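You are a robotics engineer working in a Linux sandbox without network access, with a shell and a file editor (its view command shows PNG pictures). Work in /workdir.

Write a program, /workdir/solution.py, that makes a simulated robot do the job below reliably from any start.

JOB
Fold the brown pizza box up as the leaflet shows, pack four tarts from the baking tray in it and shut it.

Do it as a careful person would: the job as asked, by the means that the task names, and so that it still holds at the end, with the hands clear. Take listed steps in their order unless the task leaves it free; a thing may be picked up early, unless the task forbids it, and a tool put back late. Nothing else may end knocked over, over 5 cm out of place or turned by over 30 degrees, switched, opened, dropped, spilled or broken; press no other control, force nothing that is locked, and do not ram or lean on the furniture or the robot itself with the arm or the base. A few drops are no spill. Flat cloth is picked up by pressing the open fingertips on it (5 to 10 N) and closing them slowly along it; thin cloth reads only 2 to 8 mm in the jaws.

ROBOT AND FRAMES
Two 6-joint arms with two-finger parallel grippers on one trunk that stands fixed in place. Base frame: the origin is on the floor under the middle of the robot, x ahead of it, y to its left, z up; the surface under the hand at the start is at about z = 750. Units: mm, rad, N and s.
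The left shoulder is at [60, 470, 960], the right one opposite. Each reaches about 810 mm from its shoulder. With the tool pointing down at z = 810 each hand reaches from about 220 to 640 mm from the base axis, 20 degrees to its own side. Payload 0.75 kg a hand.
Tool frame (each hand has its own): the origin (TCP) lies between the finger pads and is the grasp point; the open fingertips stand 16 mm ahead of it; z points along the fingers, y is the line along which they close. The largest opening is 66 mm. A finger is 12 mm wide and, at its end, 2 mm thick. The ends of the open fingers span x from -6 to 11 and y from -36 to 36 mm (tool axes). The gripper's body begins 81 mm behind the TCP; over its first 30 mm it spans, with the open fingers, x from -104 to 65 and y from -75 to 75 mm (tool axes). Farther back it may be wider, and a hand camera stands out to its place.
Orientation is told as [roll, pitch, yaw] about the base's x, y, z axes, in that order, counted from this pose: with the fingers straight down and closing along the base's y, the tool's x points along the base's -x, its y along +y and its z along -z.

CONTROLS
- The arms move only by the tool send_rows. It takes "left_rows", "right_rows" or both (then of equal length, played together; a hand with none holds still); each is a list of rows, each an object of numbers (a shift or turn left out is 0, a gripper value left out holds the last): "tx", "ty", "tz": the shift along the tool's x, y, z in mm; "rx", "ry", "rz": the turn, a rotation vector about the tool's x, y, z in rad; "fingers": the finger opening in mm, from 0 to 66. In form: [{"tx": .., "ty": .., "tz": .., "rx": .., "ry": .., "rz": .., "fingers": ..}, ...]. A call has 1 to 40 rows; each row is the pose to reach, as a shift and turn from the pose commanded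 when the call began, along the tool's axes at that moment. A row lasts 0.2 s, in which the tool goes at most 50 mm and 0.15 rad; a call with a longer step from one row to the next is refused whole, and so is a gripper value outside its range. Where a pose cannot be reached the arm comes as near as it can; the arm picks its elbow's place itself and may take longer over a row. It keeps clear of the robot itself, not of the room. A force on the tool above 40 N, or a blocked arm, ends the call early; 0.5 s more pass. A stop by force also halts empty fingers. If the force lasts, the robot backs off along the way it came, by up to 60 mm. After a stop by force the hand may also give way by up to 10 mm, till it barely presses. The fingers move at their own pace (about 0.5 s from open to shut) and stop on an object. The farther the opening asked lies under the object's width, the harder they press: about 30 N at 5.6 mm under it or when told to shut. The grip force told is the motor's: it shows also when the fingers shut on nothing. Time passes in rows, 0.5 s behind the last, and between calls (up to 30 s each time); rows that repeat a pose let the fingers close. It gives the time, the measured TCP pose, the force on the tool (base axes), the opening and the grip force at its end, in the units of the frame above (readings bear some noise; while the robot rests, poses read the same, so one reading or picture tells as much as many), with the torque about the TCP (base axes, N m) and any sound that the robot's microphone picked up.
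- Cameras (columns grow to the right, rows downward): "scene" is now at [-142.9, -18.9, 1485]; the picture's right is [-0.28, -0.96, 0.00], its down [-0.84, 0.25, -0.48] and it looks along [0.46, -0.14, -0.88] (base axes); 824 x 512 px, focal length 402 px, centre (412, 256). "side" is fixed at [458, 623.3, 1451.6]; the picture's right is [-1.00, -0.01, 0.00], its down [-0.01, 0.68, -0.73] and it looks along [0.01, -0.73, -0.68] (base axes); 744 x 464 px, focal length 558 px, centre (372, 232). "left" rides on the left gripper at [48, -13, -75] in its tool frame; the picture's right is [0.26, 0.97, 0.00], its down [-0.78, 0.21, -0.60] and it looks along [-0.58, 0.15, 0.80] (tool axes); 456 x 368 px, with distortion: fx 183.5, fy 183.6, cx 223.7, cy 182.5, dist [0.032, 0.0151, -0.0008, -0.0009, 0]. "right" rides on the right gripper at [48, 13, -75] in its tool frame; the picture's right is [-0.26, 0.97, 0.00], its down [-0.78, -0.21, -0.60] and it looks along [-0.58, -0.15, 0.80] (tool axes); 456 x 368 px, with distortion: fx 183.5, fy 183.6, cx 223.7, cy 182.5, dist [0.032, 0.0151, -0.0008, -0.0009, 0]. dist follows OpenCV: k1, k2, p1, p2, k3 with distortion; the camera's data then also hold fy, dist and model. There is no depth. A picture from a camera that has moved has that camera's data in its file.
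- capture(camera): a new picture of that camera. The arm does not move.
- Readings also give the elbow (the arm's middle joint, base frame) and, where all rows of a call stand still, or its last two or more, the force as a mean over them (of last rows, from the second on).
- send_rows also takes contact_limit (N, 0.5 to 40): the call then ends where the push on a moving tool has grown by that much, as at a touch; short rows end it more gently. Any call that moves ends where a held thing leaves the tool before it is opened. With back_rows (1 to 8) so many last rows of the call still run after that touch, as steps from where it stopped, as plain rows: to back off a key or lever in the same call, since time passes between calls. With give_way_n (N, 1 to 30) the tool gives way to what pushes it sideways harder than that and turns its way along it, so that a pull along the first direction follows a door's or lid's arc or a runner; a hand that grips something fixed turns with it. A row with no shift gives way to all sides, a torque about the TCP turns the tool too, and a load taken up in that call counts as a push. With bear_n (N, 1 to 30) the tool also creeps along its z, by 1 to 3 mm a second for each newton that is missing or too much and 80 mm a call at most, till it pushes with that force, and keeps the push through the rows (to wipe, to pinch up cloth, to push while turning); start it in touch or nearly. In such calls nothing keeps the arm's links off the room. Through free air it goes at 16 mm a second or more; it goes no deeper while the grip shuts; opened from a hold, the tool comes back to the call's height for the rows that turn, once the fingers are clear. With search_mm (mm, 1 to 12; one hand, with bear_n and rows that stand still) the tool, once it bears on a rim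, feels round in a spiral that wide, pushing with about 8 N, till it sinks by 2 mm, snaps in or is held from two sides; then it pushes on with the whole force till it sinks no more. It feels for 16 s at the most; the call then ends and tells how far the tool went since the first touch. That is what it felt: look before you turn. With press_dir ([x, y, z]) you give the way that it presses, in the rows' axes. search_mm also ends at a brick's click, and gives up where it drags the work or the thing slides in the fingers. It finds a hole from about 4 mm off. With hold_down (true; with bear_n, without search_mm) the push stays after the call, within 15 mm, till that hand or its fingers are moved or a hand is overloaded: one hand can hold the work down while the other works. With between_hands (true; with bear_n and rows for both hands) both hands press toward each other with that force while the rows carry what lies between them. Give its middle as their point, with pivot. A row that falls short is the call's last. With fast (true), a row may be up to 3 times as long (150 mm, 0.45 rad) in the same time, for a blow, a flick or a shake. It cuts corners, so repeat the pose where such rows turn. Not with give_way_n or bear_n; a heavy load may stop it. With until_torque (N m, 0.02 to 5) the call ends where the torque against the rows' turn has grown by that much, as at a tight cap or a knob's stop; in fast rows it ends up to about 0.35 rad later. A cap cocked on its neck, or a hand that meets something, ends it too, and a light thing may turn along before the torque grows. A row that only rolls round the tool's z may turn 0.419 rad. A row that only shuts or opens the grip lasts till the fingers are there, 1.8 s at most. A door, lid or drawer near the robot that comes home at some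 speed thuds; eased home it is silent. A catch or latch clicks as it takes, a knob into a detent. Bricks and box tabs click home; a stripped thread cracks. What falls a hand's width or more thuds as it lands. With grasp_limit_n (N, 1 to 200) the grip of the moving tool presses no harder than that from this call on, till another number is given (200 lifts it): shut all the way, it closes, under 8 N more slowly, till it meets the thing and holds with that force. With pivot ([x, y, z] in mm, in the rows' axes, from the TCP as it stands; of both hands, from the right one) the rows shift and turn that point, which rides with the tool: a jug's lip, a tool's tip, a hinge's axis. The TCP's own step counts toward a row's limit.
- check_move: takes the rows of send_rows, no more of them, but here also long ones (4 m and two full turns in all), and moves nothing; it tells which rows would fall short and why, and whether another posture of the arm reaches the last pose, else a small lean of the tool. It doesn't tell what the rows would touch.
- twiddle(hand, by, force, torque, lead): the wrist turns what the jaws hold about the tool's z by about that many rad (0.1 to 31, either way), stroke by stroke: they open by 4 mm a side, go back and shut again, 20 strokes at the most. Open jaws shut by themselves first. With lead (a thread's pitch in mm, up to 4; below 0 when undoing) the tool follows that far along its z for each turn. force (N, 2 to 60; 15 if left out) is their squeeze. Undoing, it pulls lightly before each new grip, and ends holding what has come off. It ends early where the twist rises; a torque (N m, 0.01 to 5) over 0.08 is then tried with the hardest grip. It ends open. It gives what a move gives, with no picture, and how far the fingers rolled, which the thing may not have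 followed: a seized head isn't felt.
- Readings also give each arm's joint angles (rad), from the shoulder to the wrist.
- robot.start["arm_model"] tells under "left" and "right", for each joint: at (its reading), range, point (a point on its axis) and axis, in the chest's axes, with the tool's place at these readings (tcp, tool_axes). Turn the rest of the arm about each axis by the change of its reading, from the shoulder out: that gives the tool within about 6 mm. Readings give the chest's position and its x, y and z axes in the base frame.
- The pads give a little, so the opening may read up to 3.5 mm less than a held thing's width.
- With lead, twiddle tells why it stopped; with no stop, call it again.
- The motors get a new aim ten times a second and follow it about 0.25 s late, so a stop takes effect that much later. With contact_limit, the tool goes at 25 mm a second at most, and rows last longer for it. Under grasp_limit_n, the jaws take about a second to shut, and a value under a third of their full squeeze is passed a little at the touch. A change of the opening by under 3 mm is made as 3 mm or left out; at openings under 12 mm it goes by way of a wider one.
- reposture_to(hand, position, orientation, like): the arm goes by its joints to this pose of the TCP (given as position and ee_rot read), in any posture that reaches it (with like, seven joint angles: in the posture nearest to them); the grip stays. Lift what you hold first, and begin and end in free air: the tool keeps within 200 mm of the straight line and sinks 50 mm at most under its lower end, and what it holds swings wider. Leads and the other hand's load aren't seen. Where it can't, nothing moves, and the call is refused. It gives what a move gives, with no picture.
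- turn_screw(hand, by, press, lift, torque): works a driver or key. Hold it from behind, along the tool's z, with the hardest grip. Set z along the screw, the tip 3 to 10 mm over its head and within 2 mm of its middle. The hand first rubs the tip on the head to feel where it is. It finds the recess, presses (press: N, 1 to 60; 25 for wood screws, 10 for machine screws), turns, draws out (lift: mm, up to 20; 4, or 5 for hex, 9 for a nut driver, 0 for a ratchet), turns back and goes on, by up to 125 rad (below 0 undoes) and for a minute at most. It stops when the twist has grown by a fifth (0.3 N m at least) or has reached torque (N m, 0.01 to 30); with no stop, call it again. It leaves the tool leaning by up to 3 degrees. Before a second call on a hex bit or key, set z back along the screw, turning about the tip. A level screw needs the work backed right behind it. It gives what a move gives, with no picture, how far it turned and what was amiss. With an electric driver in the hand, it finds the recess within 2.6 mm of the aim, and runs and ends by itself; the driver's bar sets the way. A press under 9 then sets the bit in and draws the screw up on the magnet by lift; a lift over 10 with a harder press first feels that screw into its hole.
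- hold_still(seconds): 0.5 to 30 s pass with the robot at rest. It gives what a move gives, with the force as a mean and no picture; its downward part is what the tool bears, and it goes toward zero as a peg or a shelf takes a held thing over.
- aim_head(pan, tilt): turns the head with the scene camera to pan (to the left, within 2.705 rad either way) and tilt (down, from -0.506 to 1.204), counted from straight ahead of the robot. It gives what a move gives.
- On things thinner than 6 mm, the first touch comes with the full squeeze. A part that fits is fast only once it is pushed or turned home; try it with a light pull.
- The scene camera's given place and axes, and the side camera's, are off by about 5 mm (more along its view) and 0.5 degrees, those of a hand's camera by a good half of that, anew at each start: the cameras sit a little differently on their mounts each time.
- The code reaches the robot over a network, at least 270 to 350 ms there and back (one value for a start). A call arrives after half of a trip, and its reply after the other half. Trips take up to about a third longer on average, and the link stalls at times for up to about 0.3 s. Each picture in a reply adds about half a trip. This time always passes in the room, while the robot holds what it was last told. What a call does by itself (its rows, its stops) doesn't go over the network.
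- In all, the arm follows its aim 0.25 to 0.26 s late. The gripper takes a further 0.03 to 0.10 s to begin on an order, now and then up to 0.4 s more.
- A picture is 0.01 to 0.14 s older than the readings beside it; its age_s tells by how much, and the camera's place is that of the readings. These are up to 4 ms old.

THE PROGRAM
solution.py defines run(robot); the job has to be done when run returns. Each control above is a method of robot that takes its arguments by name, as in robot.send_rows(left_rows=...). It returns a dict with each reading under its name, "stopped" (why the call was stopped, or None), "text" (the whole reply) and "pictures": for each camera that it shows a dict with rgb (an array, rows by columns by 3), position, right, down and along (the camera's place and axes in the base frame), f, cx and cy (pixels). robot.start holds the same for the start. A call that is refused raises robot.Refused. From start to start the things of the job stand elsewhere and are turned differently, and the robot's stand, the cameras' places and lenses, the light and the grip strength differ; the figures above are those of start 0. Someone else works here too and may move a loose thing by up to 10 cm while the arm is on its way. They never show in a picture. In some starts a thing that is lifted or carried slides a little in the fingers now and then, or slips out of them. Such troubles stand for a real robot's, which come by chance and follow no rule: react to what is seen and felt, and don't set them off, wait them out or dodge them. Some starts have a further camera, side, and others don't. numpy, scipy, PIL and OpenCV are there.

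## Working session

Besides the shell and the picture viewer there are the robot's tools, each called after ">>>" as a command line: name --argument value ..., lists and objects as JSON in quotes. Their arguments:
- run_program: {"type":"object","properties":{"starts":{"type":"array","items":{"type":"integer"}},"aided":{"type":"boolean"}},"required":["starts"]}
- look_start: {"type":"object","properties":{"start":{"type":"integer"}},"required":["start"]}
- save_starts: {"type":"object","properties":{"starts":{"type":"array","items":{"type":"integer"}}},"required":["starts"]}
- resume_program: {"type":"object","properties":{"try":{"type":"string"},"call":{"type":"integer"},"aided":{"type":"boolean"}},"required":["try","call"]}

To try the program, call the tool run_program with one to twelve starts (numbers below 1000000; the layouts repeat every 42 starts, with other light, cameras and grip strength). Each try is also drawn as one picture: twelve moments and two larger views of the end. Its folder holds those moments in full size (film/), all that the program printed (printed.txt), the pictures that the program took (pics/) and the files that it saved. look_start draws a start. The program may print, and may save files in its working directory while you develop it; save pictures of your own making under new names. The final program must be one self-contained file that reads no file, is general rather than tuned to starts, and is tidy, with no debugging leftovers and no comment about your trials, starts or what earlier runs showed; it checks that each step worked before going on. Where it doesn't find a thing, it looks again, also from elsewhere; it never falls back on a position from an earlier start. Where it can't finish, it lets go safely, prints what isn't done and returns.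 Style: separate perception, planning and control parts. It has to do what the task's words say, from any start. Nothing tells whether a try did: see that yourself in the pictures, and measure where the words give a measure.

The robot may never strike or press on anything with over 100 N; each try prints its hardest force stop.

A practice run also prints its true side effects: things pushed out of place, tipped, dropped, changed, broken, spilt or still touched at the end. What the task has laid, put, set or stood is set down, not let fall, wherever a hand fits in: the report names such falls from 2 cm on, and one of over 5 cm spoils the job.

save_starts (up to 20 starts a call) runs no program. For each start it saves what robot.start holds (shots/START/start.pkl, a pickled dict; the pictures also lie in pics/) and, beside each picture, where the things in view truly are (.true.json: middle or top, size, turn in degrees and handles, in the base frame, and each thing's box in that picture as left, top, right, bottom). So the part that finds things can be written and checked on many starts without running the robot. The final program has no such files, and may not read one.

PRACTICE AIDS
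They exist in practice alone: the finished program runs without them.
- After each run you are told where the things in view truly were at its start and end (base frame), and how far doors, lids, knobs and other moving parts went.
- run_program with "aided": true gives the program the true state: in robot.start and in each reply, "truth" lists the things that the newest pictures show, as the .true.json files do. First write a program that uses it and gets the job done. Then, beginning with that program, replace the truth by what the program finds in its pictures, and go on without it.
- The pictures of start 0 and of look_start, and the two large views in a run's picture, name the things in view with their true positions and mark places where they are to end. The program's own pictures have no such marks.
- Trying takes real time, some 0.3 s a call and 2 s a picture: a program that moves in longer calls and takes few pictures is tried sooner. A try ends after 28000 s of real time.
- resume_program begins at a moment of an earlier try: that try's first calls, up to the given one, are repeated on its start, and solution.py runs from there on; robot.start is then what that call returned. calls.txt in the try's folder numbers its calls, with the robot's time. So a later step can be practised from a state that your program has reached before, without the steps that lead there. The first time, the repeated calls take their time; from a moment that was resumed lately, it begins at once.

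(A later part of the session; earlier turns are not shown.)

```bash
cd /workdir && cat src/f_job.py
```

```text
# ==========================================================================
# Control: keeping track of the things on the table
# ==========================================================================

class Bench:
    """What is known of the table, the box and the tarts, and the moves and looks that keep it up to date."""
    HEAD_POSES = ((0.0, 0.92), (-0.35, 1.05), (0.35, 1.05))

    def __init__(self, robot):
        self.robot = robot
        self.right, self.left = Arm(robot, 'right'), Arm(robot, 'left')
        self.right.other, self.left.other = self.left, self.right
        self.box, self.shape = shift(420, -240, TABLE), Shape()
        self.guesses, self.guess_doubt, self.setbacks = [{}], 0.0, 0
        self.edge, self.station, self.tarts, self.tray_places, self.packed = None, None, [], [], []

    @property
    def folds(self):
        return self.shape.folds

    def angle(self, *names):
        return sum(self.folds.get(name, 0.0) for name in names)

    def level_box(self):
        return shift(*self.box[:3, 3]) @ turn(z=heading(self.box))

    def lid_stands(self):
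        return any(folds.get('back', 0) > 15 for folds in [self.folds] + self.guesses)

    def expect(self, guesses, doubt=10.0):
        """Notes the folds that the coming action may leave; the next look finds out which it did."""
        self.guesses, self.guess_doubt = list(guesses), doubt

    def doubt_lid(self):
        """Allows for a standing lid that was knocked backward or forward."""
        if self.lid_stands():
            folds = self.folds | self.guesses[-1]
            self.expect([self.guesses[-1] | {'back': folds['back'] + by, 'lid': folds['lid']} for by in (-20, 20, 0)])

    def move(self, arm, tip, fingers=OPEN):
        """Travels to a tip frame of the base frame, over the lid's top where the lid is in the way."""
        ends = [arm.tip(arm.aim), tip]
        if self.lid_stands() and min(apply(inv(self.box), end[:3, 3])[1] for end in ends) < -40:
            for end in ends:
                ways = over_lid(end, arm.bearing(end[:3, 3]))
                frame = next((way for way in ways if arm.room([way]) > 0.1), end)
                if min(np.abs(untwist(inv(each) @ frame)).max() for each in ends) > 3:
                    arm.travel(frame, fingers)
        arm.travel(tip, fingers)

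    def park(self, arm):
        tip = arm.tip(arm.aim)
        lifted = shift(z=TABLE + 130 - tip[2, 3]) @ tip
        if tip[2, 3] < TABLE + 120 and arm.room([lifted]) > 0:
            arm.travel(lifted)
        try:
            if np.abs(untwist(inv(tip) @ PARKS[arm.name])).max() > 10:
                self.move(arm, PARKS[arm.name])
        except Cramped:
            arm.unwind(PARKS[arm.name])

    def let_go(self, arm):
        """Puts back a tart that is still held.  Else it eases off, opens the fingers
        a little unless they are shut on nothing, and backs off along them."""
        place, arm.taken_at = arm.taken_at, None
        if place is not None and arm.reading('width') > 1.4 * TART_RADIUS:
            put(arm, [shift(z=TABLE + TART_OVER_WALL - end[2, 3]) @ end for end in (arm.tip(), place)] + [place])
        tip, width = arm.tip(), min(arm.reading('width') + 22, OPEN) * (arm.reading('width') > 1)
        arm.trim = np.zeros(6)
        if arm.sent is not None and tip[2, 3] < TABLE + OVER_LID - 20:
            away = [step for step in behind(tip, (10, 30, 60)) if arm.solve(step.tip, arm.aim)[1] < 1]
            arm.follow([Step(tip)] * 2 + [Step(tip, width)] * 3 + away)

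    def scene_views(self):
        for pan, tilt in self.HEAD_POSES:
            self.robot.aim_head(pan=pan, tilt=tilt)
            yield View(self.robot.capture(camera='scene')['pictures']['scene'])

    def scan(self, turned=49):
        """Finds the box, which may have turned by so much, the table's edge and the loose tarts from the head."""
        for view in self.scene_views():
            found = [search_box(view, view.frame, self.level_box(), {**self.folds, **guess}, 200, turned)
                     for guess in (self.guesses[0], self.guesses[-1])[:len(self.guesses)]]
            box, score = max(found, key=lambda each: each[1])
            self.tell('scan %.2f' % score, box)  #D
            if score > 0.35:
                self.box, self.edge = box, self.edge or table_edge(view)
                self.note_tarts(view)
                if self.tarts or self.packed:
                    return
        raise Failure('the box or the tarts were not found')

    def note_tarts(self, view):
        self.tarts = [tart for tart in find_tarts(view, view.frame) if beside_box(self.box, tart)][:4 - len(self.packed)]

    def find_loose_tarts(self):
        for view in self.scene_views():
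            self.note_tarts(view)
            if len(self.tarts) + len(self.packed) >= 4:
                return
            self.park(self.right)
        if not self.tarts:
            raise Failure('no more tarts were found')

    def match(self, arm, view, box, spread):
        """The best fit of the box to a hand's picture, starting from this frame; None if it is poor."""
        calibration = arm.calibration
        if spread:
            calibration.expect_box(box, spread, spread / 3)
        seen_at, doubt = calibration.predict(arm.joints())
        fit = max((fit_box(view, seen_at, inv(calibration.mount), doubt, self.shape.guessing(guess, self.guess_doubt))
                   for guess in self.guesses), key=clarity)
        return fit if fit and fit.matched >= max(25, 1.3 * fit.missed) and fit.surprise < 60 else None

    def look(self, arm, spread=8.0):
        """Measures the box from where the hand is.  It may have slid by spread since the last look."""
        view = arm.picture()
        fit = self.match(arm, view, self.box, spread)
        if clarity(fit) < -0.25:
            found, _ = search_box(view, arm.camera(), self.level_box(), {**self.folds, **self.guesses[-1]}, 126, 35)
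            self.tell('searched %.2f' % clarity(fit), found)  #D
            other = self.match(arm, view, found, 12)
            fit = other if clarity(other) > clarity(fit) else self.match(arm, view, self.box, max(spread, 3))
        if fit is None:
            raise Failure('the box is not where it was expected')
        arm.calibration.update(arm.joints(), fit)
        self.box = arm.box = arm.camera() @ fit.seen_at
        self.shape, self.guesses = fit.shape, [{}]
        return fit  #D

    def hover(self, arm, place, spread=8.0, fingers=OPEN):
        """Goes to a tip frame of the box frame and looks, again if the box has moved."""
        for _ in range(3):
            self.move(arm, self.box @ place, fingers)
            self.look(arm, spread)
            off = untwist(inv(self.box @ place) @ arm.tip())
            if np.linalg.norm(off[:3]) < 40 and np.linalg.norm(off[3:]) < 12:
                return

    def overview(self, spread=15.0):
        place = HIGH_VIEW if self.lid_stands() else LOW_VIEW
        places = (shift(0, -back) @ place for back in range(0, 200, 40))
        self.hover(self.right, next((p for p in places if self.right.room([self.box @ p]) > 0), place), spread)

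    def survey(self, arm):
        """Views of the box at rest from several sides, which calibrate the arm."""
        spread = 20
        for place in SURVEYS[arm.name]:
            if arm.posture(self.box @ place) is not None:
                self.move(arm, self.box @ place)
                self.look(arm, spread)
                spread = 0

    def clear_hands(self):
        for arm in (self.left, self.right):
            self.let_go(arm)
        for arm in (self.left, self.right):
            self.park(arm)

    def start_afresh(self):
        """Clears the hands and finds the box again, with less trust in what is known after each setback."""
        self.clear_hands()
        if self.setbacks == 3:
            self.doubt_lid()
        self.scan(49 if self.setbacks < 4 else 175)
        self.overview(20)

    def flip_for(self, tips):
        """Which way round the right hand has more room along the tip frames that tips(flipped) gives."""
        return max((False, True), key=lambda flip: min(self.right.room([self.box @ tip for tip in tips(flip)]), 0.5))


# ==========================================================================
# Control: moving the box
# ==========================================================================

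def drag(bench, goal):
    """Slides the flat blank with both fingertips pressed on its floor."""
    arm = bench.right
    bench.hover(arm, shift(z=HOVER) @ DRAG_GRIP)
    start = bench.level_box()
    way = (goal - start)[:2, 3] * 1.1
    shares = [0, *np.linspace(0, 1, int(np.linalg.norm(way) / 12) + 2), 1, 1]
    arm.follow(above(start @ DRAG_GRIP, (40, 15, 5))
               + [Step(shift(*way * share) @ start @ DRAG_GRIP, OPEN, downward(9)) for share in shares]
               + above(shift(*way) @ start @ DRAG_GRIP, (5, 30, 70, 110, 110)))
    bench.box = shift(*way * 0.85) @ start
    bench.overview()


def carry(bench, goal):
    """Slides and turns the box by its raised near side."""
    arm = bench.right
    bench.hover(arm, shift(z=HOVER) @ CARRY_GRIP)
    start = bench.level_box()
    arm.follow(above(start @ CARRY_GRIP, (40, 15, 0, 0), 50.0) + [Step(start @ CARRY_GRIP, 0.0)], grasp_limit_n=200)
    way, angle = (goal - start)[:2, 3], heading(inv(start) @ goal)
    shares = np.linspace(0, 1, int(max(np.linalg.norm(way) / 15, abs(angle) / 4)) + 2)
    bench.box = shift(*way) @ start @ turn(z=angle)
    bench.expect([{'near side': bench.angle('near side')}])
    end = bench.box @ CARRY_GRIP
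    arm.follow([Step(shift(*way * share) @ start @ turn(z=angle * share) @ CARRY_GRIP) for share in shares]
               + [Step(end), Step(end, 30.0), Step(end, 30.0)] + above(end, (5, 30)) + above(end, (70, 70), OPEN))
    bench.overview()


def bring(bench, goal, slack):
    """Brings the box to within slack of a frame on the table, or nearer once a stage has failed twice."""
    slack = slack if bench.setbacks < 2 else 12
    for _ in range(4):
        walled = bench.angle('near side') > 65
        if np.linalg.norm((goal - bench.box)[:2, 3]) < slack and (
                not walled or abs(heading(inv(bench.box) @ goal)) < slack / 3):
            return
        (carry if walled else drag)(bench, goal)
    raise Failure('the box does not slide to its place')


# ==========================================================================
# Control: folding the walls
# ==========================================================================

def settle_press(arm, step):
    """Repeats a pressing step till the push is straight down and as strong as it should be."""
    for _ in range(4):
        if not arm.correct_push(downward(PRESS + 2), 3.5):
            return
        arm.work([step])


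def level_tips(arm, plan, roll):
    """Rolls the pressing hand up till its inner fingertip just takes the load off the outer one; returns that roll."""
    rising = False
    for _ in range(16):
        settle_press(arm, plan.step(roll, OPEN))
        inner_bears = -plan.sign * arm.load()[1] > 0.3 * OPEN
        if inner_bears and rising:
            break
        rising = not inner_bears
        roll = max(roll + (0.3 if rising else -1.2), -6)
        arm.work([plan.step(roll, OPEN)])
    return roll


def prise(bench, plan):
    """The first stroke on a flat flap, which gives the outer fingertip only its thickness to hold on to.
    Returns whether the edge was held to the end."""
    arm = bench.right
    arm.work(plan.near(plan.LEVEL))
    arm.true_up()
    arm.work(plan.land(plan.LEVEL), grasp_limit_n=10)
    roll = level_tips(arm, plan, plan.LEVEL)
    arm.work([plan.step(roll, OPEN, press) for press in (19, plan.FIRM, plan.FIRM)])
    arm.grip([OPEN - 4, plan.nip()])
    bench.tips(plan, 'nip %.1f d%d' % (roll, plan.drag))  #D
    plan.anchor(inv(arm.box) @ arm.tip(), arm.reading('width'))
    arm.work(plan.lift(roll, 4))
    arm.grip([plan.nip() - 8] * 2, grasp_limit_n=15)
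    bench.tips(plan, 'regrip'); bench.peek('ns fs top inner front')  #D
    arm.work(plan.lift(4, 27))
    bench.tips(plan, 'lifted'); bench.peek('ns fs top inner front')  #D
    held = arm.reading('grasp_force') > 3
    arm.work(plan.release(arm.reading('width')))
    return held


def pinch(bench, plan):
    """One stroke that folds a raised flap farther."""
    arm, roll = bench.right, -0.5
    arm.work(plan.near(roll))
    arm.true_up()
    arm.work(plan.land(roll), grasp_limit_n=12 if plan.angle < 40 else 16)
    settle_press(arm, plan.step(roll, OPEN))
    if plan.angle < 40:
        arm.grip([OPEN - 4, plan.nip()])
        bench.tips(plan, 'nip d%d' % plan.drag)  #D
        plan.anchor(inv(arm.box) @ arm.tip(), arm.reading('width'))
    arm.work(plan.fold(roll), bear_n=PRESS)
    bench.tips(plan, 'swept %.0f' % plan.reached); bench.peek()  #D
    if plan.reached >= plan.goal:
        arm.wait(6)
    arm.work(plan.release(arm.reading('width')))


def crease(bench, name, station):
    """Folds a flap that lies on the table till it rests at its angle, or nearly so after several full sweeps.
    After a stroke that gained nothing, the next one drags with another force."""
    flap, corner = FLAPS[name], 6.0 * (name == 'front wall')
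    sweeps, misses, lifted = 0, 0, False

    def angle():
        return max(bench.angle(*flap.hinges), 0)

    def plan():
        flipped = bench.flip_for(lambda flip: Pinch(flap, flip, angle() + corner).rolls())
        return Pinch(flap, flipped, angle() + corner, DRAGS[misses % len(DRAGS)])

    for _ in range(20):
        if angle() >= flap.rest * np.interp(sweeps, (1, 2, 4, 8), (1, 0.975, 0.95, 0.85)):
            return
        bring(bench, station(), 25 if name == 'near side' else 50)
        bench.hover(bench.right, plan().above(HOVER + 3 * corner))
        stroke, before = plan(), angle()
        bench.expect([folded(flap, before)])
        if before < 7 and not lifted:
            lifted = prise(bench, stroke)
        else:
            lifted = False
            pinch(bench, stroke)
        sweeps += stroke.reached >= flap.goal
        bench.expect(folded(flap, rest) for rest in np.linspace(before, rest_after(stroke.reached), 4))
        bench.overview()
        misses += not lifted and angle() < before + 4
    raise Failure(f'the {name} does not stay up')


def twist_ear(bench, name, push, goal=150.0):
    """Takes an ear by its faces, twists it past its place, and lets go where it comes to rest.
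    A light push keeps the box from turning along; what it does turn, the ear lacks."""
    def grip(angle):
        return ear_grip(name, {**bench.folds, name: angle})

    arm, start, rest = bench.right, bench.angle(name), rest_after(goal)
    bench.move(arm, arm.box @ shift(z=45) @ grip(start), 44.0)
    bench.expect({name: angle} for angle in (start, 45, rest))
    arm.work(above(grip(start), (20, 5, 0, 0)) + [Step(grip(start), 0.0)], grasp_limit_n=20)
    arm.work([Step(grip(angle), None, downward(push)) for angle in np.linspace(start, goal, 20)[1:]])
< truncated lines 330-435 >
...'front top inner')  #D
    left.work(pressing(RIDGE, (10, 0)) + above(RIDGE, (10, 30, 60, 90)))
    right.work([astride(40, height, 15) for height in (35, 55, 80, 105)])


# ==========================================================================
# Control: folding the lid
# ==========================================================================

def tip_back(bench, force):
    """Creases the back wall by tipping the box onto it.  A firm grip would work the front wall's tabs loose."""
    arm = bench.right
    bench.hover(arm, shift(z=70) @ FRONT_GRIP)
    arm.work(above(FRONT_GRIP, (48, 25, 8, 0, 0), 40.0) + [Step(FRONT_GRIP, 0.0)] * 2, grasp_limit_n=force)
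    bench.expect({'back': angle, 'lid': -4} for angle in (0, 25, 35, 45))
    arm.work(tipping(np.linspace(0, 96, 19)))
    bench.tell('tipped'); bench.peek('back lid front top inner')  #D
    arm.wait(4)
    arm.work(tipping(np.linspace(96, 0, 19)) + tipping([0]) + [Step(FRONT_GRIP, 40.0)] * 2
             + above(FRONT_GRIP, (30, 70), OPEN))
    bench.overview()


def hold_box(bench):
    """The left hand takes the box by its near side."""
    arm, shape = bench.left, bench.shape
    bench.hover(arm, shift(0, 40, 70) @ SIDE_GRIP @ shift(z=-40), 12)
    bench.hover(arm, SIDE_GRIP @ shift(z=-60), 0)
    arm.work(behind(SIDE_GRIP, (45, 30, 30), 36.0))
    arm.true_up()
    arm.work(behind(SIDE_GRIP, (15, 5, 0, 0)) + [Step(SIDE_GRIP, 0.0)] * 2, grasp_limit_n=200)
    bench.tell('held', arm=arm)  #D
    bench.shape = shape
    bench.overview(6)


def stand_lid(bench):
    """Takes the lid by its end and bends it up till it stands."""
    def grips(flip, way, radius=-18):
        return [tab_grip(TWISTS['flap'][0], flip, folds, radius) for folds in way]

    arm = bench.right
    flipped = bench.flip_for(lambda flip: grips(flip, between(bench.folds, LID_BENT, 12)))
    bench.hover(arm, grips(flipped, [bench.folds], 85)[0], 3)
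    up = grips(flipped, between(bench.folds, LID_BENT, 16))
    down = grips(flipped, between(bench.folds | LID_BENT, LID_STANDING, 8))
    bench.expect([{}, {'back': 40, 'lid': 20}, LID_STANDING])
    arm.work(behind(up[0], (78, 48, 18, 0, 0), OPEN) + [Step(up[0], 0.0)] * 2, grasp_limit_n=15)
    arm.work([Step(tip) for tip in up])
    bench.tell('bent'); bench.peek('back lid')  #D
    arm.wait(4)
    arm.work([Step(tip) for tip in down]
             + [Step(down[-1], OPEN)] * 2 + behind(down[-1], (28, 58, 88)))
    bench.overview(6)


def twist_tab(bench, name):
    """Takes a wing or the flap by its faces, twists it past its place, and lets go where it comes to rest."""
    def room(choice):
        out, _ = twisting(*choice, bench.folds)
        return min(arm.room([bench.box @ tip for tip in [out[0] @ shift(z=-45)] + out[::3] + out[-1:]]), 0.1)

    arm = bench.right
    how, flipped = max(((how, flip) for how in TWISTS[name] for flip in (False, True)), key=room)
    bench.hover(arm, tab_grip(how, flipped, bench.folds) @ shift(z=-45), 3)
    out, back = twisting(how, flipped, bench.folds)
    bench.expect({name: angle} for angle in (bench.angle(name), 50, rest_after(how.goal)))
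    arm.work(behind(out[0], (38, 30, 30), OPEN))
    arm.true_up()
    arm.work(behind(out[0], (15, 0, 0)) + [Step(out[0], 0.0)] * 2, grasp_limit_n=22)
    arm.work([Step(tip) for tip in out + out[-1:]])
    bench.tell('twisted'); bench.peek('back lid flap fw nw top')  #D
    arm.wait(4)
    arm.work([Step(tip) for tip in back] + behind(back[-1], (0, 0), 30.0) + behind(back[-1], (12, 25))
             + behind(back[-1], (45,), OPEN))
    bench.overview(6)


# ==========================================================================
# Control: the tarts
# ==========================================================================

TART_GRIP_FORCE, UPRIGHT_REACH, RIGHT_REACH = 4.0, 565.0, 612.0


def pick(bench, arm, tart, lean):
    """Finds a tart near where it was seen and takes it up."""
    def grip():
        return tart_grip(tart, clear_yaw(bench.box, tart, arm.bearing(tart)), lean)

    for height in (85, 50, 50):
        bench.move(arm, grip() @ shift(z=-height))
        view = arm.picture()
        seen = [each for each in find_tarts(view, arm.camera()) if beside_box(bench.box, each)]
        near = min(seen, key=lambda each: np.linalg.norm(each - tart), default=None)
        if near is None or np.linalg.norm(near - tart) > 45:
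            raise Failure('a tart is not where it was seen')
        last, tart = tart, fit_tart(view, arm.camera(), near)
        bench.tell_tart(arm, near, tart)  #D
        if tart is None:
            raise Failure('a tart\'s rim is unclear')
        if height < 85 and np.linalg.norm(tart - last) < 12:
            break
    arm.follow(behind(grip(), (35, 24, 24)))
    arm.true_up()
    arm.follow(behind(grip(), (12, 3, 0, 0)))
    arm.grip([0.0] * 3, grasp_limit_n=TART_GRIP_FORCE)
    bench.tell('gripped', arm=arm)  #D
    if not 1.4 * TART_RADIUS < arm.reading('width') < 2.3 * TART_RADIUS:
        raise Failure('the fingers missed a tart')
    arm.taken_at = grip()
    arm.follow(above(grip(), (5, 15, TABLE + TART_CARRIED - tart[2])))


def put(arm, way):
    """Carries the tart through these tip frames, sets it down at the last and leaves it."""
    steps = [step for a, b in zip([arm.tip(arm.aim)] + way, way[:-1]) for step in straight(a, b)]
    arm.follow(steps + straight(way[-2], shift(z=8) @ way[-1], pace=10) + above(way[-1], (8, 8)))
    if arm.reading('width') < 1.4 * TART_RADIUS:
        raise Failure('a tart slipped from the fingers')
    arm.true_up()
    arm.follow(above(way[-1], (4, 1, 0, 0)))
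    arm.taken_at, width = None, min(arm.reading('width') + 12, OPEN)
    arm.follow(behind(way[-1], (0, 0, 0), width) + behind(way[-1], (8, 20, 45, 80)))


def hand_over(bench, tart):
    """The left hand brings a tart to where the right one reaches it."""
    left, right = bench.left, bench.right

    def reaches(arm, middle, lean):
        grip = tart_grip(middle, arm.bearing(middle), lean)
        return arm.room([grip, grip @ shift(z=-85), shift(z=35) @ grip]) > 0.1

    places = [place for place in handover_places(bench.box, bench.edge, bench.tray_places, bench.tarts)
              if right.distance(place) < RIGHT_REACH - 15]
    choices = ((lean, place) for lean in (25, 35, 12) if reaches(left, tart, lean)
               for place in places[:12] if reaches(left, place, lean))
    lean, place = next(choices, (None, None))
    if place is None:
        raise Failure('a tart is out of reach')
    pick(bench, left, tart, lean)
    end = tart_grip(place, left.bearing(place), lean)
    put(left, [shift(z=TABLE + TART_CARRIED - place[2]) @ end, end])
    bench.park(left)
    return place


def pack(bench, tart):
    """The right hand sets a tart in the box and checks that it is there."""
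    arm = bench.right
    x, y = free_place(bench.packed)
    yaw = 45 if x < 0 or y > 0 else 135
    pick(bench, arm, tart, max(arm.distance(tart) - UPRIGHT_REACH, 0) / 3.5)
    way = [tart_grip(middle, yaw) for middle in ((x, 150, TART_CARRIED), (x, 135, TART_OVER_WALL),
                                                 (x, min(y, 45), TART_OVER_WALL), (x, y, TART_IN_BOX))]
    put(arm, [arm.box @ tip for tip in way])
    count_packed(bench)


def count_packed(bench):
    """Looks into the box, which also refreshes its place."""
    arm = bench.right
    bench.hover(arm, PACKING_VIEW)
    view = arm.picture()
    tarts = [tart for tart in find_tarts(view, arm.camera()) if in_box(arm.box, tart)]
    bench.packed = [apply(inv(arm.box), tart) for tart in tarts]
    bench.tell_packed()  #D


# ==========================================================================
# Control: shutting
# ==========================================================================

def shut_lid(bench):
    """The right hand levers the lid down while the left one stops the box and then guides the flap in."""
    left, right = bench.left, bench.right
    shape = bench.shape
    bench.hover(left, FRONT_VIEW, 10)
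    left.work([fence(135, 85), fence(120, 55), fence(108, 36), fence(104, 32), fence(104, 32)])
    left.true_up()
    left.work([fence(y, 32) for y in (99, 95, 93, 93)])
    bench.shape = shape
    bench.overview(6)
    flipped = bench.flip_for(lambda flip: [step.tip for step in lowering(flip, bench.folds)])
    steps = lowering(flipped, bench.folds)
    bench.move(right, right.box @ shift(0, -55, 60) @ steps[0].tip)
    right.work([Step(shift(0, -5 - 0.8 * rise, rise) @ steps[0].tip, steps[0].fingers) for rise in (40, 20, 0, 0)])
    right.true_up()
    sprung = [{'back': 46, 'lid': 40}, {'back': 60, 'lid': 55}, {'back': 80, 'lid': 70}]
    bench.expect(sprung)
    right.work(steps[:15], contact_limit=22)  #D
    bench.tell('upright'); bench.peek('back lid flap fw nw top', 'left')  #D
    steps = steps[15:]  #D
    right.work(steps, contact_limit=22)
    right.work(lid_press(flipped, 68, 3))
    bench.tell('lowered'); bench.peek('back lid flap fw nw top', 'left')  #D
    left.work([fence(102, 32), fence(120, 38), fence(145, 60), fence(150, 90)] + [Step(FRONT_VIEW, OPEN)] * 3)
    bench.expect([HALF_SHUT])
    bench.look(left, 5)
    bench.expect(sprung + [SHUT])
    near, push = guiding(bench.folds)
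    left.work(near)
    left.true_up()
    left.work(push[:8])  #D
    bench.tell('bent', arm=left); bench.peek('back lid flap fw nw top', 'left'); push = push[8:]  #D
    left.work(push)
    bench.tell('guided', arm=left); bench.peek('back lid flap fw nw top', 'left')  #D
    right.work(lid_press(flipped, 76, 4) + lid_press(flipped, 80, 6) + lid_press(flipped, 82, 9) * 2)
    bench.tell('tucked'); bench.peek('back lid flap fw nw top', 'left')  #D
    right.work(lid_press(flipped, 82, 13) * 2)
    bench.tell('harder'); bench.peek('back lid flap fw nw top', 'left')  #D
    left.work([fence(*place) for place in ((76, 63, 3), (76, 70, 2), (80, 74, 0), (95, 78), (120, 90))]
              + [Step(FRONT_VIEW, OPEN)] * 3)
    bench.tell('left'); bench.peek('back lid flap fw nw top', 'left')  #D
    right.work(lid_press(flipped, 86, 5) + lid_press(flipped, 90, 6) + lid_press(flipped, 90, 9) * 2)
    bench.tell('home')  #D
    end = on_lid(flipped, 90, 90, 18, 0).tip
    right.work([Step(shift(0, y, z) @ end) for y, z in ((0, 3), (-3, 10), (-12, 30), (-30, 70), (-40, 120))])
    right.wait(5)
    bench.look(left, 5)


# ==========================================================================
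# The job
# ==========================================================================

def repeat(action, measure, marks, trouble):
    """Repeats an action till the measure passes its mark; there is one mark for each time that it is taken."""
    for mark in marks[:-1]:
        if measure() > mark:
            return
        action()
    if measure() <= marks[-1]:
        raise Failure(trouble)


def find_things(bench):
    for arm in (bench.left, bench.right):
        bench.park(arm)
    bench.scan()
    bench.survey(bench.right)


def fold_sides(bench):
    crease(bench, 'near side', lambda: first_station(bench.box, bench.edge))
    bring(bench, folding_station(bench.edge, bench.tarts), 25)
    crease(bench, 'far side', lambda: folding_station(bench.edge, bench.tarts))


def fold_ears(bench):
    def twist(name):
        bring(bench, folding_station(bench.edge, bench.tarts), 50)
        twist_ear(bench, name, next(pushes))

    for ear in EARS:
        pushes = iter(EAR_PUSHES)
        repeat(lambda: twist(ear), lambda: bench.angle(ear), (78, 78, 75, 68), f'the {ear} does not stay in')


def crease_front(bench):
    for name in ('inner wall', 'front wall'):
        crease(bench, name, lambda: folding_station(bench.edge, bench.tarts))


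def roll_front(bench):
    def roll():
        bring(bench, bench.station, 15)
        bench.survey(bench.left)
        turn_over(bench)
        squeeze_wall(bench)
        lock_wall(bench)
        bench.park(bench.left)
        bench.overview()

    if bench.station is None:
        bench.find_loose_tarts()
        bench.station = shared_station(bench.edge, bench.tarts)
    repeat(roll, lambda: bench.angle('front'), [80] * 4, 'the front wall does not stay locked')


def raise_back(bench):
    def tip():
        bring(bench, bench.station, 25)
        tip_back(bench, next(forces))

    forces = iter((8, 12, 16))
    repeat(tip, lambda: bench.angle('back'), (35, 35, 30, 22), 'the back wall does not stay up')
    bench.expect([WALL_SPRUNG, WALL_LOCKED], 3)
    bench.hover(bench.right, PACKING_VIEW)
    roll_front(bench)


def fold_lid(bench):
    bring(bench, bench.station, 25)
    hold_box(bench)
    repeat(lambda: stand_lid(bench), lambda: bench.angle('back', 'lid'), [68] * 4, 'the lid does not stand')
    for name, least in LEAST_REST.items():
        repeat(lambda: twist_tab(bench, name), lambda: bench.angle(name), [least] * 5, f'the {name} does not stay in')
    bench.let_go(bench.left)
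    bench.park(bench.left)


def pack_tarts(bench):
    right = bench.right
    count_packed(bench)
    for _ in range(8):
        if len(bench.packed) >= 4:
            return
        bench.find_loose_tarts()
        bench.tray_places = bench.tray_places or bench.tarts
        tart = min(bench.tarts, key=right.distance)
        if right.distance(tart) > RIGHT_REACH:
            tart = hand_over(bench, tart)
        pack(bench, tart)
    raise Failure('the tarts do not stay in the box')


def shut_box(bench):
    def shut():
        bring(bench, bench.station, 25)
        shut_lid(bench)

    repeat(shut, lambda: bench.angle('back', 'lid'), [174] * 4, 'the lid does not stay shut')
    for arm in (bench.left, bench.right):
        bench.park(arm)


STAGES = [('finding the box', find_things), ('folding the sides', fold_sides), ('folding the ears', fold_ears),
          ('creasing the front wall', crease_front), ('rolling the front wall over', roll_front),
          ('raising the back wall', raise_back), ('folding the lid', fold_lid),
          ('packing the tarts', pack_tarts), ('shutting the box', shut_box)]
TRIES = 6


def carry_out(bench, stage):
    """Does one stage; after a trouble it lets go, looks afresh and goes on.  Returns the last trouble, if any."""
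    trouble = None
    for bench.setbacks in range(TRIES):
        try:
            if trouble:
                bench.start_afresh()
            return stage(bench)
        except (Failure, bench.robot.Refused) as error:
            trouble = error
            bench.tell_trouble(error)  #D
    return trouble


def run(robot):
    bench = Bench(robot)
    for number, (_, stage) in enumerate(STAGES):
        trouble = carry_out(bench, stage)
        if trouble:
            carry_out(bench, Bench.clear_hands)
            print(f'Stopped because {trouble}. Not done: ' + ', '.join(name for name, _ in STAGES[number:]) + '.')
            return
    print('The box is folded, packed with four tarts and shut.')
```

```bash
cd /workdir && sed -n 328,440p src/f_job.py
```

```text
    arm.work(above(grip(start), (20, 5, 0, 0)) + [Step(grip(start), 0.0)], grasp_limit_n=20)
    arm.work([Step(grip(angle), None, downward(push)) for angle in np.linspace(start, goal, 20)[1:]])
    bench.tell('twisted'); bench.peek()  #D
    arm.wait(4)
    held, before = arm.reading('width') > 1, bench.box
    arm.work([Step(grip(angle)) for angle in np.linspace(goal, rest, 8)[1:]] + [Step(grip(rest), 24.0)] * 2
             + above(grip(rest), (10,)) + above(grip(rest), (30, 55), OPEN))
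    if held:
        bench.expect([{name: start}] * (start < 40) + [{name: rest - 3}], 2)
    bench.overview()
    slip = abs(heading(inv(before) @ bench.box))
    if slip > 8 and bench.angle(name) > start + 10:
        bench.expect([{name: max(rest_after(goal - slip) - 3, start)}], 2)
        bench.overview(2)


def pin_down(arm):
    """Pins the box's floor to the table with shut fingertips."""
    arm.travel(arm.box @ shift(z=80) @ PIN, 0.0)
    arm.work(above(PIN, (40, 18, 9, 7)))
    arm.true_up()
    arm.work(above(PIN, (4, 1)) + pressing(PIN, (5, 10, PRESS)))
    settle_press(arm, *pressing(PIN, [PRESS]))


def turn_over(bench):
    """While the right hand pins the box, the left raises the front wall and hooks the inner wall down."""
    left, right = bench.left, bench.right
    bench.hover(left, RollOver(bench.folds).approach()[0].tip, 0)
    bench.hover(right, shift(0, -45, 100) @ turn(z=90) @ DOWN)
    pin_down(right)
    bench.look(left)
    plan = RollOver(bench.folds)
    bench.expect([{}, WALL_SPRUNG], 6)
    left.work(plan.approach())
    left.true_up()
    left.work(plan.raise_wall())
    left.hold_to(plan.raise_wall()[-1])
    bench.tell('raised', arm=left); bench.peek('front top inner ffe nfe')  #D
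    left.work(plan.reach_over())
    for shares in ((0, 0.5), (0.5, 1)):
        left.work(plan.turn_over(*shares))
        bench.tell('turning', arm=left)  #D
        left.hold_to(plan.wall_turn(shares[1]), 3)
        bench.tell('turned', arm=left); bench.peek('front top inner ffe nfe', 'left')  #D
    left.grip([plan.wall_turn(1).fingers - 7] * 2)
    bench.tell('hooked', arm=left); bench.peek('front top inner ffe nfe', 'left')  #D
    right.work(pressing(PIN, (9, 4)) + above(PIN, (2, 10, 40, 80)))


def squeeze_wall(bench):
    """The right hand takes over from the left and holds the inner wall lightly against the front wall."""
    left, right = bench.left, bench.right
    right.travel(right.box @ WALL_VIEW, OPEN)
    bench.expect([WALL_HOOKED], 3)
    bench.look(right)
    bench.expect([WALL_SPRUNG], 6)
    right.travel(right.box @ astride(56, 95, 23).tip, 56.0)
    right.work([astride(56, height, 23) for height in (80, 68, 68)])
    right.true_up()
    right.work([astride(56, height, 23) for height in (55, 45, 36, 29, 25, 25)]
               + [astride(33 + gap, 25, gap) for gap in (16, 9, 3)], grasp_limit_n=18)
    bench.tell('astride'); bench.peek('front top inner ffe nfe')  #D
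    right.work([astride(width, 25, gap) for width, gap in ((30, 1), (25, 0), (20, 0), (15, 0), (11, 0))]
               + [astride(10, 25)._replace(fingers=0.0)] * 2)
    bench.tell('squeezed'); bench.peek('front top inner ffe nfe')  #D
    left.follow(RollOver.release(left.tip(left.aim)))
    right.grip([14.0] * 2)
    right.grip([0.0] * 3, grasp_limit_n=8)
    bench.tell('pinched'); bench.peek('front top inner ffe nfe')  #D
    if right.reading('width') > 17:
        raise Failure('the inner wall does not lie against the front wall')


def press_ridge(arm, force, rounds, done):
    """Presses ever harder, up to what the arm allows, and afresh after a stop.  Returns the push last asked for."""
    for _ in range(rounds):
        try:
            arm.work(pressing(RIDGE, [force] * 4))
        except Failure:
            arm.settle()
            force /= 2
            continue
        print(arm.robot.n, 'ridge %d' % force, f0(arm.reading('force')))  #D
        if done():
            break
        force += np.clip(0.5 * (HARDEST_PRESS - arm.load()[0]), -4, 5)
    return force


def lock_wall(bench):
    """The left hand presses on the wall's ridge till the tabs click into their slots, and then till they are home."""
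    left, right = bench.left, bench.right
    bench.expect([WALL_LOCKED | {'top': 58, 'inner': 122}], 2)
    bench.look(left)
    bench.expect([WALL_SPRUNG, WALL_LOCKED], 3)
    left.travel(left.box @ shift(z=35) @ RIDGE, 0.0)
    left.work(above(RIDGE, (20, 12, 10, 10)))
    left.true_up()
    left.work(above(RIDGE, (5, 2)))
    right.work(pressing(astride(10, 25).tip, (4, 8, 11, 11)))
    left.clicked = False
    force = press_ridge(left, 6.0, 16, lambda: left.clicked)
    bench.tell('right'); bench.peek('front top inner')  #D
    right.work([astride(24, 25)] * 3)
    press_ridge(left, force, 8, lambda: -6 < left.load()[0] - HARDEST_PRESS < 2)
    left.wait(12)
    bench.peek('front top inner')  #D
    left.work(pressing(RIDGE, (10, 0)) + above(RIDGE, (10, 30, 60, 90)))
    right.work([astride(40, height, 15) for height in (35, 55, 80, 105)])


# ==========================================================================
```

```bash
cd /workdir && cat src/d_plan.py
```

```text
# ==========================================================================
# Planning: places and steps, in the box frame unless said otherwise
# ==========================================================================

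# A tip frame, the opening, the force to push with and how far along the tool's y that force acts.
Step = namedtuple('Step', 'tip fingers push lever', defaults=(None, np.zeros(3), 0.0))
PRESS, HARDEST_PRESS, HOVER, OVER_LID = 14.0, 35.0, 70.0, 280.0

PARKS = {'left': shift(300, 420, 980) @ turn(z=-15) @ DOWN, 'right': shift(280, -580, 1030) @ turn(z=-20) @ DOWN}
LOW_VIEW = shift(-20, -120, 140) @ turn(z=90) @ DOWN
HIGH_VIEW = shift(10, -115, OVER_LID) @ turn(z=-90) @ DOWN
WALL_VIEW = shift(10, -40, 150) @ turn(z=60) @ DOWN
PACKING_VIEW = shift(-10, 0, 150) @ turn(z=60) @ DOWN
SURVEYS = {
    'right': [shift(0, -130, 140) @ turn(z=90) @ DOWN,
              shift(-130, -150, 110) @ turn(x=30) @ DOWN,
              shift(-30, -40, 140) @ turn(z=-70) @ turn(x=30) @ DOWN,
              shift(-70, -60, 90) @ turn(z=90) @ turn(x=35) @ DOWN],
    'left': [shift(0, 150, 140) @ turn(x=-20) @ turn(z=-90) @ DOWN,
             shift(-70, 90, 130) @ turn(x=-25) @ DOWN,
             shift(-30, 110, 110) @ turn(x=-35) @ turn(z=-50) @ DOWN]}


def downward(force):
    return np.array([0, 0, -force])


def above(tip, rises, fingers=None):
    return [Step(shift(z=rise) @ tip, fingers) for rise in rises]


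def behind(tip, distances, fingers=None):
    return [Step(tip @ shift(z=-distance), fingers) for distance in distances]


def pressing(tip, forces):
    return [Step(tip, None, downward(force)) for force in forces]


def between(start, end, count):
    """Folds on the way from one set to another."""
    return [{**start, **{name: start.get(name, 0.0) * (1 - share) + angle * share for name, angle in end.items()}}
            for share in np.linspace(0, 1, count)]


def rest_after(angle):
    """Where a crease comes to rest after it was held at this angle."""
    return 0.64 * angle - 6.5


# ---- where the box is worked on (base frame) ----

def first_station(box, edge):
    """The nearest place where the flat blank's near side lies on the table and within reach."""
    x = np.clip(box[0, 3], max(edge + 160, 420), max(edge + 160, 500))
    y = np.clip(box[1, 3], -420, math.sqrt(max(450 ** 2 - (x - 60) ** 2, 140 ** 2)) - 470)
    return shift(x, y, TABLE) @ turn(z=heading(box))


def folding_station(edge, tarts):
    return shift(max(edge + 150, 420), min(-290, min(tart[1] for tart in tarts) - 280), TABLE)


def over_lid(tip, bearing):
    """Tip frames above the standing lid, the nearest to this one first: more upright, then nearer to the shoulder."""
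    raised = shift(z=max(TABLE + OVER_LID - tip[2, 3], 0)) @ tip
    upright = shift(*raised[:3, 3]) @ turn(z=heading(raised @ DOWN)) @ DOWN
    return ([blend(raised, upright, share) for share in (0, 0.3, 0.6, 1)]
            + [shift(-back * cos(bearing), -back * sin(bearing)) @ upright for back in range(25, 250, 25)])


def shared_station(edge, tarts):
    """A place that both hands reach, clear of the tarts."""
    x = np.clip(edge + 100, 365, 402)
    return shift(x, np.clip(min(tart[1] for tart in tarts) - 210, -213 - 0.75 * (402 - x), -205), TABLE)


# ---- the walls ----

def crease_frame(name):
    """A panel's crease in the flat blank's coordinates, with y toward the panel."""
    panel = PANELS[name]
    return shift(*panel.crease) @ turn(z=math.degrees(math.atan2(panel.axis[1], panel.axis[0])))


DRAG_GRIP = shift(-30, -20, CARD) @ turn(z=90) @ DOWN
CARRY_GRIP = crease_frame('near side') @ shift(z=CARD / 2) @ turn(x=-5) @ shift(z=WALL - 16) @ DOWN

# What is folded by pinching: each hinge's share of the fold, its crease and length, how far in
# from the crease a fingertip may press, the angle that it should rest at and the angle to bend it to.
Flap = namedtuple('Flap', 'hinges crease length inset rest goal')
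FLAPS = {
    'near side': Flap({'near side': 1}, crease_frame('near side'), WALL, 54, 83, 156),
    'far side': Flap({'far side': 1}, crease_frame('far side'), WALL, 54, 83, 156),
    'inner wall': Flap({'top': 0.08, 'inner': 0.92}, shift(0, 145.5), 46.0, 42, 84, 172),
    'front wall': Flap({'front': 1}, crease_frame('front'), 54.5, 54, 25, 76),
}
DRAGS = (5.0, 8.0, 2.0)


def folded(flap, angle):
    return {hinge: share * angle for hinge, share in flap.hinges.items()}


# The hand's yaw on each ear before it is folded, which leaves the wrist room to twist it.
EARS = {'far back ear': 90, 'near back ear': -90, 'near front ear': 90, 'far front ear': -90}
EAR_PUSHES = (2.0, 4.0, 3.0)


def ear_grip(name, folds, radius=30.0, depth=15.0):
    """The tip frame that holds an ear by its faces from above."""
    side = PANELS[name].parent
    x, y = PANELS[side].crease[0], PANELS[name].crease[1]
    upright = shift(x, y + math.copysign(radius, y), WALL - depth) @ turn(z=EARS[name]) @ DOWN
    return panel_frames({**folds, side: max(folds[side], 80)})[name] @ inv(panel_frames({side: 90})[name]) @ upright


class Pinch:
    """Steps for folding a flap whose parent panel lies on the table: the inner fingertip presses on
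    the parent, inset from the crease, while the outer one works the flap.  On a low flap the whole hand also
    drags inward, which relieves the inner fingertip.  The crease frame lies on the table with y toward the flap."""
    GAP, SQUEEZE, LEVEL, FIRM = 6.0, 7.0, -3.0, 23.0

    def __init__(self, flap, flipped, angle, drag=0.0):
        self.crease, self.length, self.goal, self.angle = flap.crease, flap.length, flap.goal, angle
        self.drag = drag if angle < 40 else 0.0
        self.reach = flap.length * cos(min(angle, 90)) + CARD / 2 * sin(angle)
        self.inset = min(flap.inset, OPEN - self.reach - self.GAP)
        self.flip = turn(z=180 * flipped)
        self.sign = -1 if flipped else 1
        self.reached, self.way_back = angle, []

    def step(self, roll, width, press=PRESS, rise=0.0, drag=0.0):
        tilt = width * sin(roll) + CARD
        anchor = shift(0, -self.inset, CARD - min(tilt, 0) + 3.2 * sin(max(roll, 0)) + rise)
        tip = self.crease @ anchor @ turn(x=roll) @ shift(0, width / 2) @ DOWN @ self.flip
        push = self.crease[:3, :3] @ (0, -drag, -press)
        return Step(tip, width, push, -self.sign * width / 2 * np.clip(tilt, -1, 1))

    def above(self, height):
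        return self.step(0, OPEN, 0, height).tip

    def rolls(self):
        return [self.step(roll, 50).tip for roll in range(0, 49, 4)]

    def near(self, roll):
        return [self.step(roll, OPEN, 0, rise) for rise in (40, 18, 9, 7)]

    def land(self, roll):
        return [self.step(roll, OPEN, 0, rise) for rise in (4, 2, 0.5)] + [self.step(roll, OPEN, press) for press in (5, 10, PRESS)]

    def nip(self):
        return self.reach + self.inset - self.SQUEEZE

    def anchor(self, tip, width):
        """Takes over where the fingers, at this tip frame and opening, have nipped the flap's edge."""
        inner = apply(inv(self.crease) @ tip, (0, -self.sign * width / 2, 0))[1]
        self.inset = max(width - self.reach + 0.095 * self.length * sin(self.angle), 4)
        self.crease = self.crease @ shift(y=inner + self.inset)

    def stuck(self, roll):
        """The opening and the flap's angle at this roll, if the nipped edge sticks on the outer finger."""
        depth = self.length * sin(self.angle)
        rise = min(depth + self.inset * sin(roll), self.length)
        width = math.sqrt(self.length ** 2 - rise ** 2) + self.inset * cos(roll) - 0.095 * depth
        return width, roll + math.degrees(math.asin(rise / self.length))

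    def lift(self, start, end):
        """Rolls the hand about the firmly pressed inner tip, with the grip left as it is."""
        self.reached, self.way_back = self.stuck(end)[1], np.linspace((end, self.stuck(end)[0]), (20, OPEN), 5)
        return [self.step(roll, self.stuck(roll)[0], self.FIRM, drag=self.drag)._replace(fingers=None)
                for roll in np.linspace(start, end, int((end - start) / 2) + 2)[1:]]

    def fold(self, roll):
        """The nipped edge sticks on the outer finger while the hand rolls about the inner tip.  Once the
        flap is steep enough to slide on the finger, the outer tip sweeps it round the crease."""
        stuck, goal, sweeps = self.stuck, self.goal, self.goal > 115
        end = next((now for now in np.arange(roll + 2, 46) if stuck(now)[1] > (now + 55 if sweeps else goal)), 46)
        rolls = np.linspace(roll + 2, end, int((end - roll) / 4.5) + 2)
        steps = [self.step(now, stuck(now)[0], drag=self.drag) for now in rolls]
        if self.angle < 40:
            steps = [step._replace(fingers=max(stuck(end)[0] - self.SQUEEZE, 0)) for step in steps]
        last, self.reached = (end, stuck(end)[0]), stuck(end)[1]
        if end == 46 or not sweeps:
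            self.way_back = np.linspace(last, (min(end, 20), OPEN), 6)
            return steps
        radius = min(0.6 * self.length, 0.62 * self.inset)

        def on_arc(at):
            x, z = self.inset + radius * cos(at) + CARD / 2 * sin(at), radius * sin(at) - CARD * cos(at)
            return math.degrees(math.atan2(z, x)), math.hypot(x, z)

        path = list(np.linspace(last, on_arc(115), int((46 - end) / 2.5) + 5)[1:])
        path += [on_arc(at) for at in np.linspace(115, goal, 9)[1:]]
        self.reached, self.way_back = goal, [on_arc(at) for at in np.linspace(goal, 100, 6)]
        return steps + [self.step(*place) for place in path]

    def release(self, opening):
        """The hand eases off and rolls back before it lifts, as a steeply rolled fingertip may have dug into the card."""
        steps = [self.step(*self.way_back[0], PRESS / 2)._replace(fingers=None)] * 2
        for roll, width in self.way_back[1:]:
            opening = min(width, opening + 6)
            steps.append(self.step(roll, opening, PRESS / 2))
        steps += [self.step(roll, opening, 0, rise)._replace(fingers=None) for rise in (2, 8, 15)]
        for share in np.linspace(0, 1, 5)[1:]:
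            steps.append(self.step(roll * (1 - 0.4 * share), opening + (OPEN - opening) * share, 0, 16 + 8 * share))
        return steps + [self.step(0.45 * roll, OPEN, 0, 45), self.step(0.3 * roll, OPEN, 0, 70)]


class RollOver:
    """The left hand's steps for rolling the inner wall over the ears while the box is held down.  The hand leans
    outward: its lower fingertip pushes the front wall upright, then the upper one presses the inner wall round."""
    UPRIGHT, OUTER, INNER, TORQUE, PLACE = 88.0, 35.0, 30.0, 130.0, -58.0
    HOOKED = {'front': UPRIGHT, 'top': 52, 'inner': 88}

    def __init__(self, folds):
        self.folds = folds

    def hand(self, lower_tip, width, lean, back=0.0):
        return shift(*lower_tip) @ turn(x=-lean) @ shift(self.PLACE, -width / 2, back) @ DOWN

    def wall_push(self, angle, torque=0.0, gap=0.0, back=0.0):
        wall = panel_frames({'front': angle})['front']
        lean = np.interp(angle, (40, self.UPRIGHT), (45, 32))
        tip = self.hand(apply(wall, (0, 91.5 + self.OUTER, 0)) + (0, gap, 0), OPEN, lean, back)
        return Step(tip, OPEN, wall[:3, 2] * torque / self.OUTER, OPEN / 2)

    def approach(self):
        return [self.wall_push(self.folds['front'], 0, 22, back) for back in (75, 40, 15, 0, 0)]

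    def raise_wall(self):
        start = self.folds['front']
        return [self.wall_push(start, 0, 10)] + [self.wall_push(angle, min(3.5 * (angle - start), self.TORQUE))
                                                 for angle in np.linspace(start, self.UPRIGHT, 12)]

    def wall_turn(self, share, clear=0.0):
        folds = between({**self.folds, 'front': self.UPRIGHT}, self.HOOKED, 101)[round(100 * share)]
        upper = apply(panel_frames(folds)['inner'], (0, 146.4 + self.INNER, 0))
        lean, span = 32, 94 - upper[1]
        lower = upper + (0, span, -span * sin(lean) / cos(lean))
        push = np.array([0, np.interp(share, (0, 0.6), (-4, -1)), np.interp(share, (0, 0.4, 1), (0, -7, -11))])
        width = span / cos(lean) + clear
        return Step(self.hand(lower, width, lean), width, push, -width / 2 * min(3 * share, 1))

    def reach_over(self):
        return [self.wall_turn(0, clear) for clear in (20, 15, 10, 5)]

    def turn_over(self, start, end):
        return [self.wall_turn(share) for share in np.linspace(start, end, 7)]

    @staticmethod
    def release(tip):
        return [Step(tip @ shift(z=-back), width) for width, back in ((30, 0), (36, 10), (42, 30), (55, 60), (OPEN, 90))]


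PIN = shift(0, -45, CARD) @ turn(x=15) @ turn(z=90) @ DOWN
RIDGE = shift(-55, 75, 49) @ turn(x=-40) @ DOWN
WALL_LOCKED = {'front': 90, 'top': 84, 'inner': 96, 'near side': 89, 'far side': 89,
               'near front ear': 90, 'far front ear': 90}
WALL_HOOKED = WALL_LOCKED | {'top': 24, 'inner': 127}
WALL_SPRUNG = {'front': 53, 'top': 33, 'inner': 83}


def astride(width, height, gap=0.0):
    """The right hand astride the front wall, with the outer fingertip this gap outside it."""
    return Step(shift(56, 93 + gap - width / 2, height) @ turn(y=13) @ DOWN, width)


# ---- the lid ----

FRONT_GRIP = shift(45, 88.5, 18) @ DOWN
SIDE_GRIP = shift(-86.5, 33, 30) @ turn(x=-45) @ turn(z=-90) @ DOWN
LID_BENT, LID_STANDING, LID_LAID_BACK = {'back': 52, 'lid': 74}, {'back': 46, 'lid': 40}, {'back': 42, 'lid': 25}

# Twists of a panel on the lid, best first: where along its crease the hand holds it,
# the hand's lean along that crease and the angle to bend it to.
Twist = namedtuple('Twist', 'name place lean goal')
TWISTS = {'far wing': [Twist('far wing', -281, 57, 154), Twist('far wing', -279, 74, 120)],
          'near wing': [Twist('near wing', -283, -62, 154)],
          'flap': [Twist('flap', 0, 0, 100)]}
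LEAST_REST = {'far wing': 80, 'near wing': 80, 'flap': 40}


def tipping(angles):
    """Steps that tip the box backward by its front wall, so that the back wall bends against the table."""
    hinge = shift(0, -91.5, CARD / 2)
    return [Step(hinge @ turn(x=angle) @ inv(hinge) @ FRONT_GRIP, None, downward(min(5, angle / 5))) for angle in angles]


def tab_grip(how, flipped, folds, radius=27.0):
    """The tip frame that holds a wing or the flap by its faces, this far from its crease."""
    crease = panel_frames(folds)['lid'] @ shift(0, how.place) @ crease_frame(how.name) @ shift(z=CARD / 2)
    return (crease @ turn(x=folds.get(how.name, 0.0) - 90) @ shift(z=radius) @ turn(y=how.lean)
            @ DOWN @ turn(z=180 * flipped))


def twisting(how, flipped, folds):
    """Tip frames that bend a wing or the flap, and those that bring it back to where it rests."""
    bent = {how.name: how.goal} | (LID_LAID_BACK if how.name == 'flap' else {})
    rested = between(folds, bent, 11)[1] | {how.name: rest_after(how.goal)}
    return [[tab_grip(how, flipped, each) for each in way]
            for way in (between(folds, bent, 24), between(folds | bent, rested, 10))]


# ---- shutting ----

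SHUT = {'back': 89, 'lid': 93, 'flap': 87}
HALF_SHUT = {'back': 90, 'lid': 68}
SHUTTING_X = -20.0
FRONT_VIEW = shift(-25, 150, 105) @ turn(y=-12) @ turn(x=-18) @ turn(z=-90) @ DOWN


def on_lid(flipped, back, lid, lean, gap, along=55.0, width=OPEN, forward=0.0, down=0.0):
    """A step with one fingertip on the lid, this far along it from its crease, and the other behind the back wall."""
    spot = apply(panel_frames({'back': back, 'lid': lid})['lid'], (SHUTTING_X, -139.5 - along, 0))
    tip = shift(*spot) @ shift(0, -gap) @ turn(x=lean) @ shift(0, -width / 2 - 1) @ turn(z=180 * flipped) @ DOWN
    return Step(tip, width, np.array([0, forward, -down]))


def lowering(flipped, folds):
    """Steps that push the back wall upright, which keeps the wings off the ears,
    and then bring the lid down till its flap hangs before the front wall."""
    back, lid = folds['back'], min(folds['lid'], 44)
    way = np.array([(back, lid, 52, 25, 20, 26, 0, 0), (back, lid, 52, 0, 20, 26, 0, 0),
                    (70, lid + 6, 54, -2, 18, 28, 2.5, 0), (90, lid + 9, 54, -3, 18, 30, 4.5, 0.5),
                    (90, 58, 45, -3, 38, 50, 4.5, 2), (90, 68, 37, -3, 55, OPEN, 3, 3)])
    return [on_lid(flipped, *(a + share * (b - a))) for a, b in zip(way, way[1:]) for share in np.linspace(0, 1, 6)[1:]]


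def lid_press(flipped, angle, force):
    return [on_lid(flipped, 90, angle, 37 - (angle - 68) * 0.85, -3, forward=1.5, down=force)] * 3


def fence(y, z, push=0.0):
    """The narrow side of the left hand's shut fingers as a nearly upright fence that begins at this place."""
    tip = shift(SHUTTING_X, y, z) @ turn(y=-18) @ turn(x=-24) @ shift(y=5) @ turn(z=-90) @ DOWN
    return Step(tip, 0.0, np.array([0, -push, 0]))


def guiding(folds):
    """Steps that lead before the hanging flap's edge, and those that push it in over the front wall."""
    z = apply(panel_frames(folds)['flap'], (0, -350, 0))[2] - 8
    way = [(104, z, 0), (97, z - 3, 1), (91, z - 7, 2), (91, z - 7, 2), (84, z - 11, 2.5), (79, z - 14, 3),
           (76, z - 16, 3), (76, z - 16, 3), (76, 63, 3), (76, 58, 3), (76, 58, 3)]
    return [fence(y, z) for y in (135, 120, 114, 114)], [fence(*place) for place in way]


# ---- the tarts ----

TART_PLACES = [(-31, -25), (31, -25), (31, 36), (-31, 36)]
TART_IN_BOX = CARD + TART_HEIGHT
TART_CARRIED, TART_OVER_WALL = TART_HEIGHT + 32, TART_HEIGHT + 60


def tart_grip(middle, yaw, lean=0.0):
    """The tip frame that holds a tart by its rim, given the middle of its top."""
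    return shift(*middle) @ turn(z=yaw) @ turn(y=-lean) @ DOWN @ shift(z=14)


def in_box(box, tart):
    return np.abs(apply(inv(box), tart)[:2]).max() < 80


def beside_box(box, tart):
    x, y, _ = apply(inv(box), tart)
    return y > 105 or (y > -60 and abs(x) > 105)


def clear_yaw(box, tart, yaw):
    """The hand's yaw for a tart: close to the box, its fingers must shut along the wall."""
    x, y, _ = np.abs(apply(inv(box), tart))
    return yaw if max(x, y) > 145 else heading(box) + math.copysign(90, yaw) * (y > x)


def free_place(packed):
    """The next place in the box, given the places of the tarts that are in it."""
    def gap(place):
        return min([np.linalg.norm(tart[:2] - place) for tart in packed], default=np.inf)

    spare = [(x, y) for y in range(-35, 46, 5) for x in range(-45, 46, 5)]
    return next((place for place in TART_PLACES if gap(place) > 2 * TART_RADIUS + 2), None) or max(spare, key=gap)


def handover_places(box, edge, tray_places, tarts):
    """Where a tart can be put down for the other hand (base frame): free places on the tray, then on the table."""
    table = [np.array([x, y, TABLE + TART_HEIGHT]) for x in np.arange(edge + 35, 560, 10) for y in range(-110, 140, 10)]
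    table = [place for place in table if all(np.linalg.norm(place - other) > 100 for other in tray_places)]
    table.sort(key=lambda place: np.linalg.norm(place[:2] - (380, -20)))
    return [place for place in tray_places + table
            if apply(inv(box), place)[1] > 148 and all(np.linalg.norm(place - tart) > 70 for tart in tarts)]


def straight(a, b, fingers=None, pace=18.0):
    change = untwist(inv(a) @ b)
    count = int(max(np.linalg.norm(change[:3]) / pace, np.linalg.norm(change[3:]) / 6)) + 1
    return [Step(blend(a, b, share), fingers) for share in np.arange(1, count + 1) / count]
```

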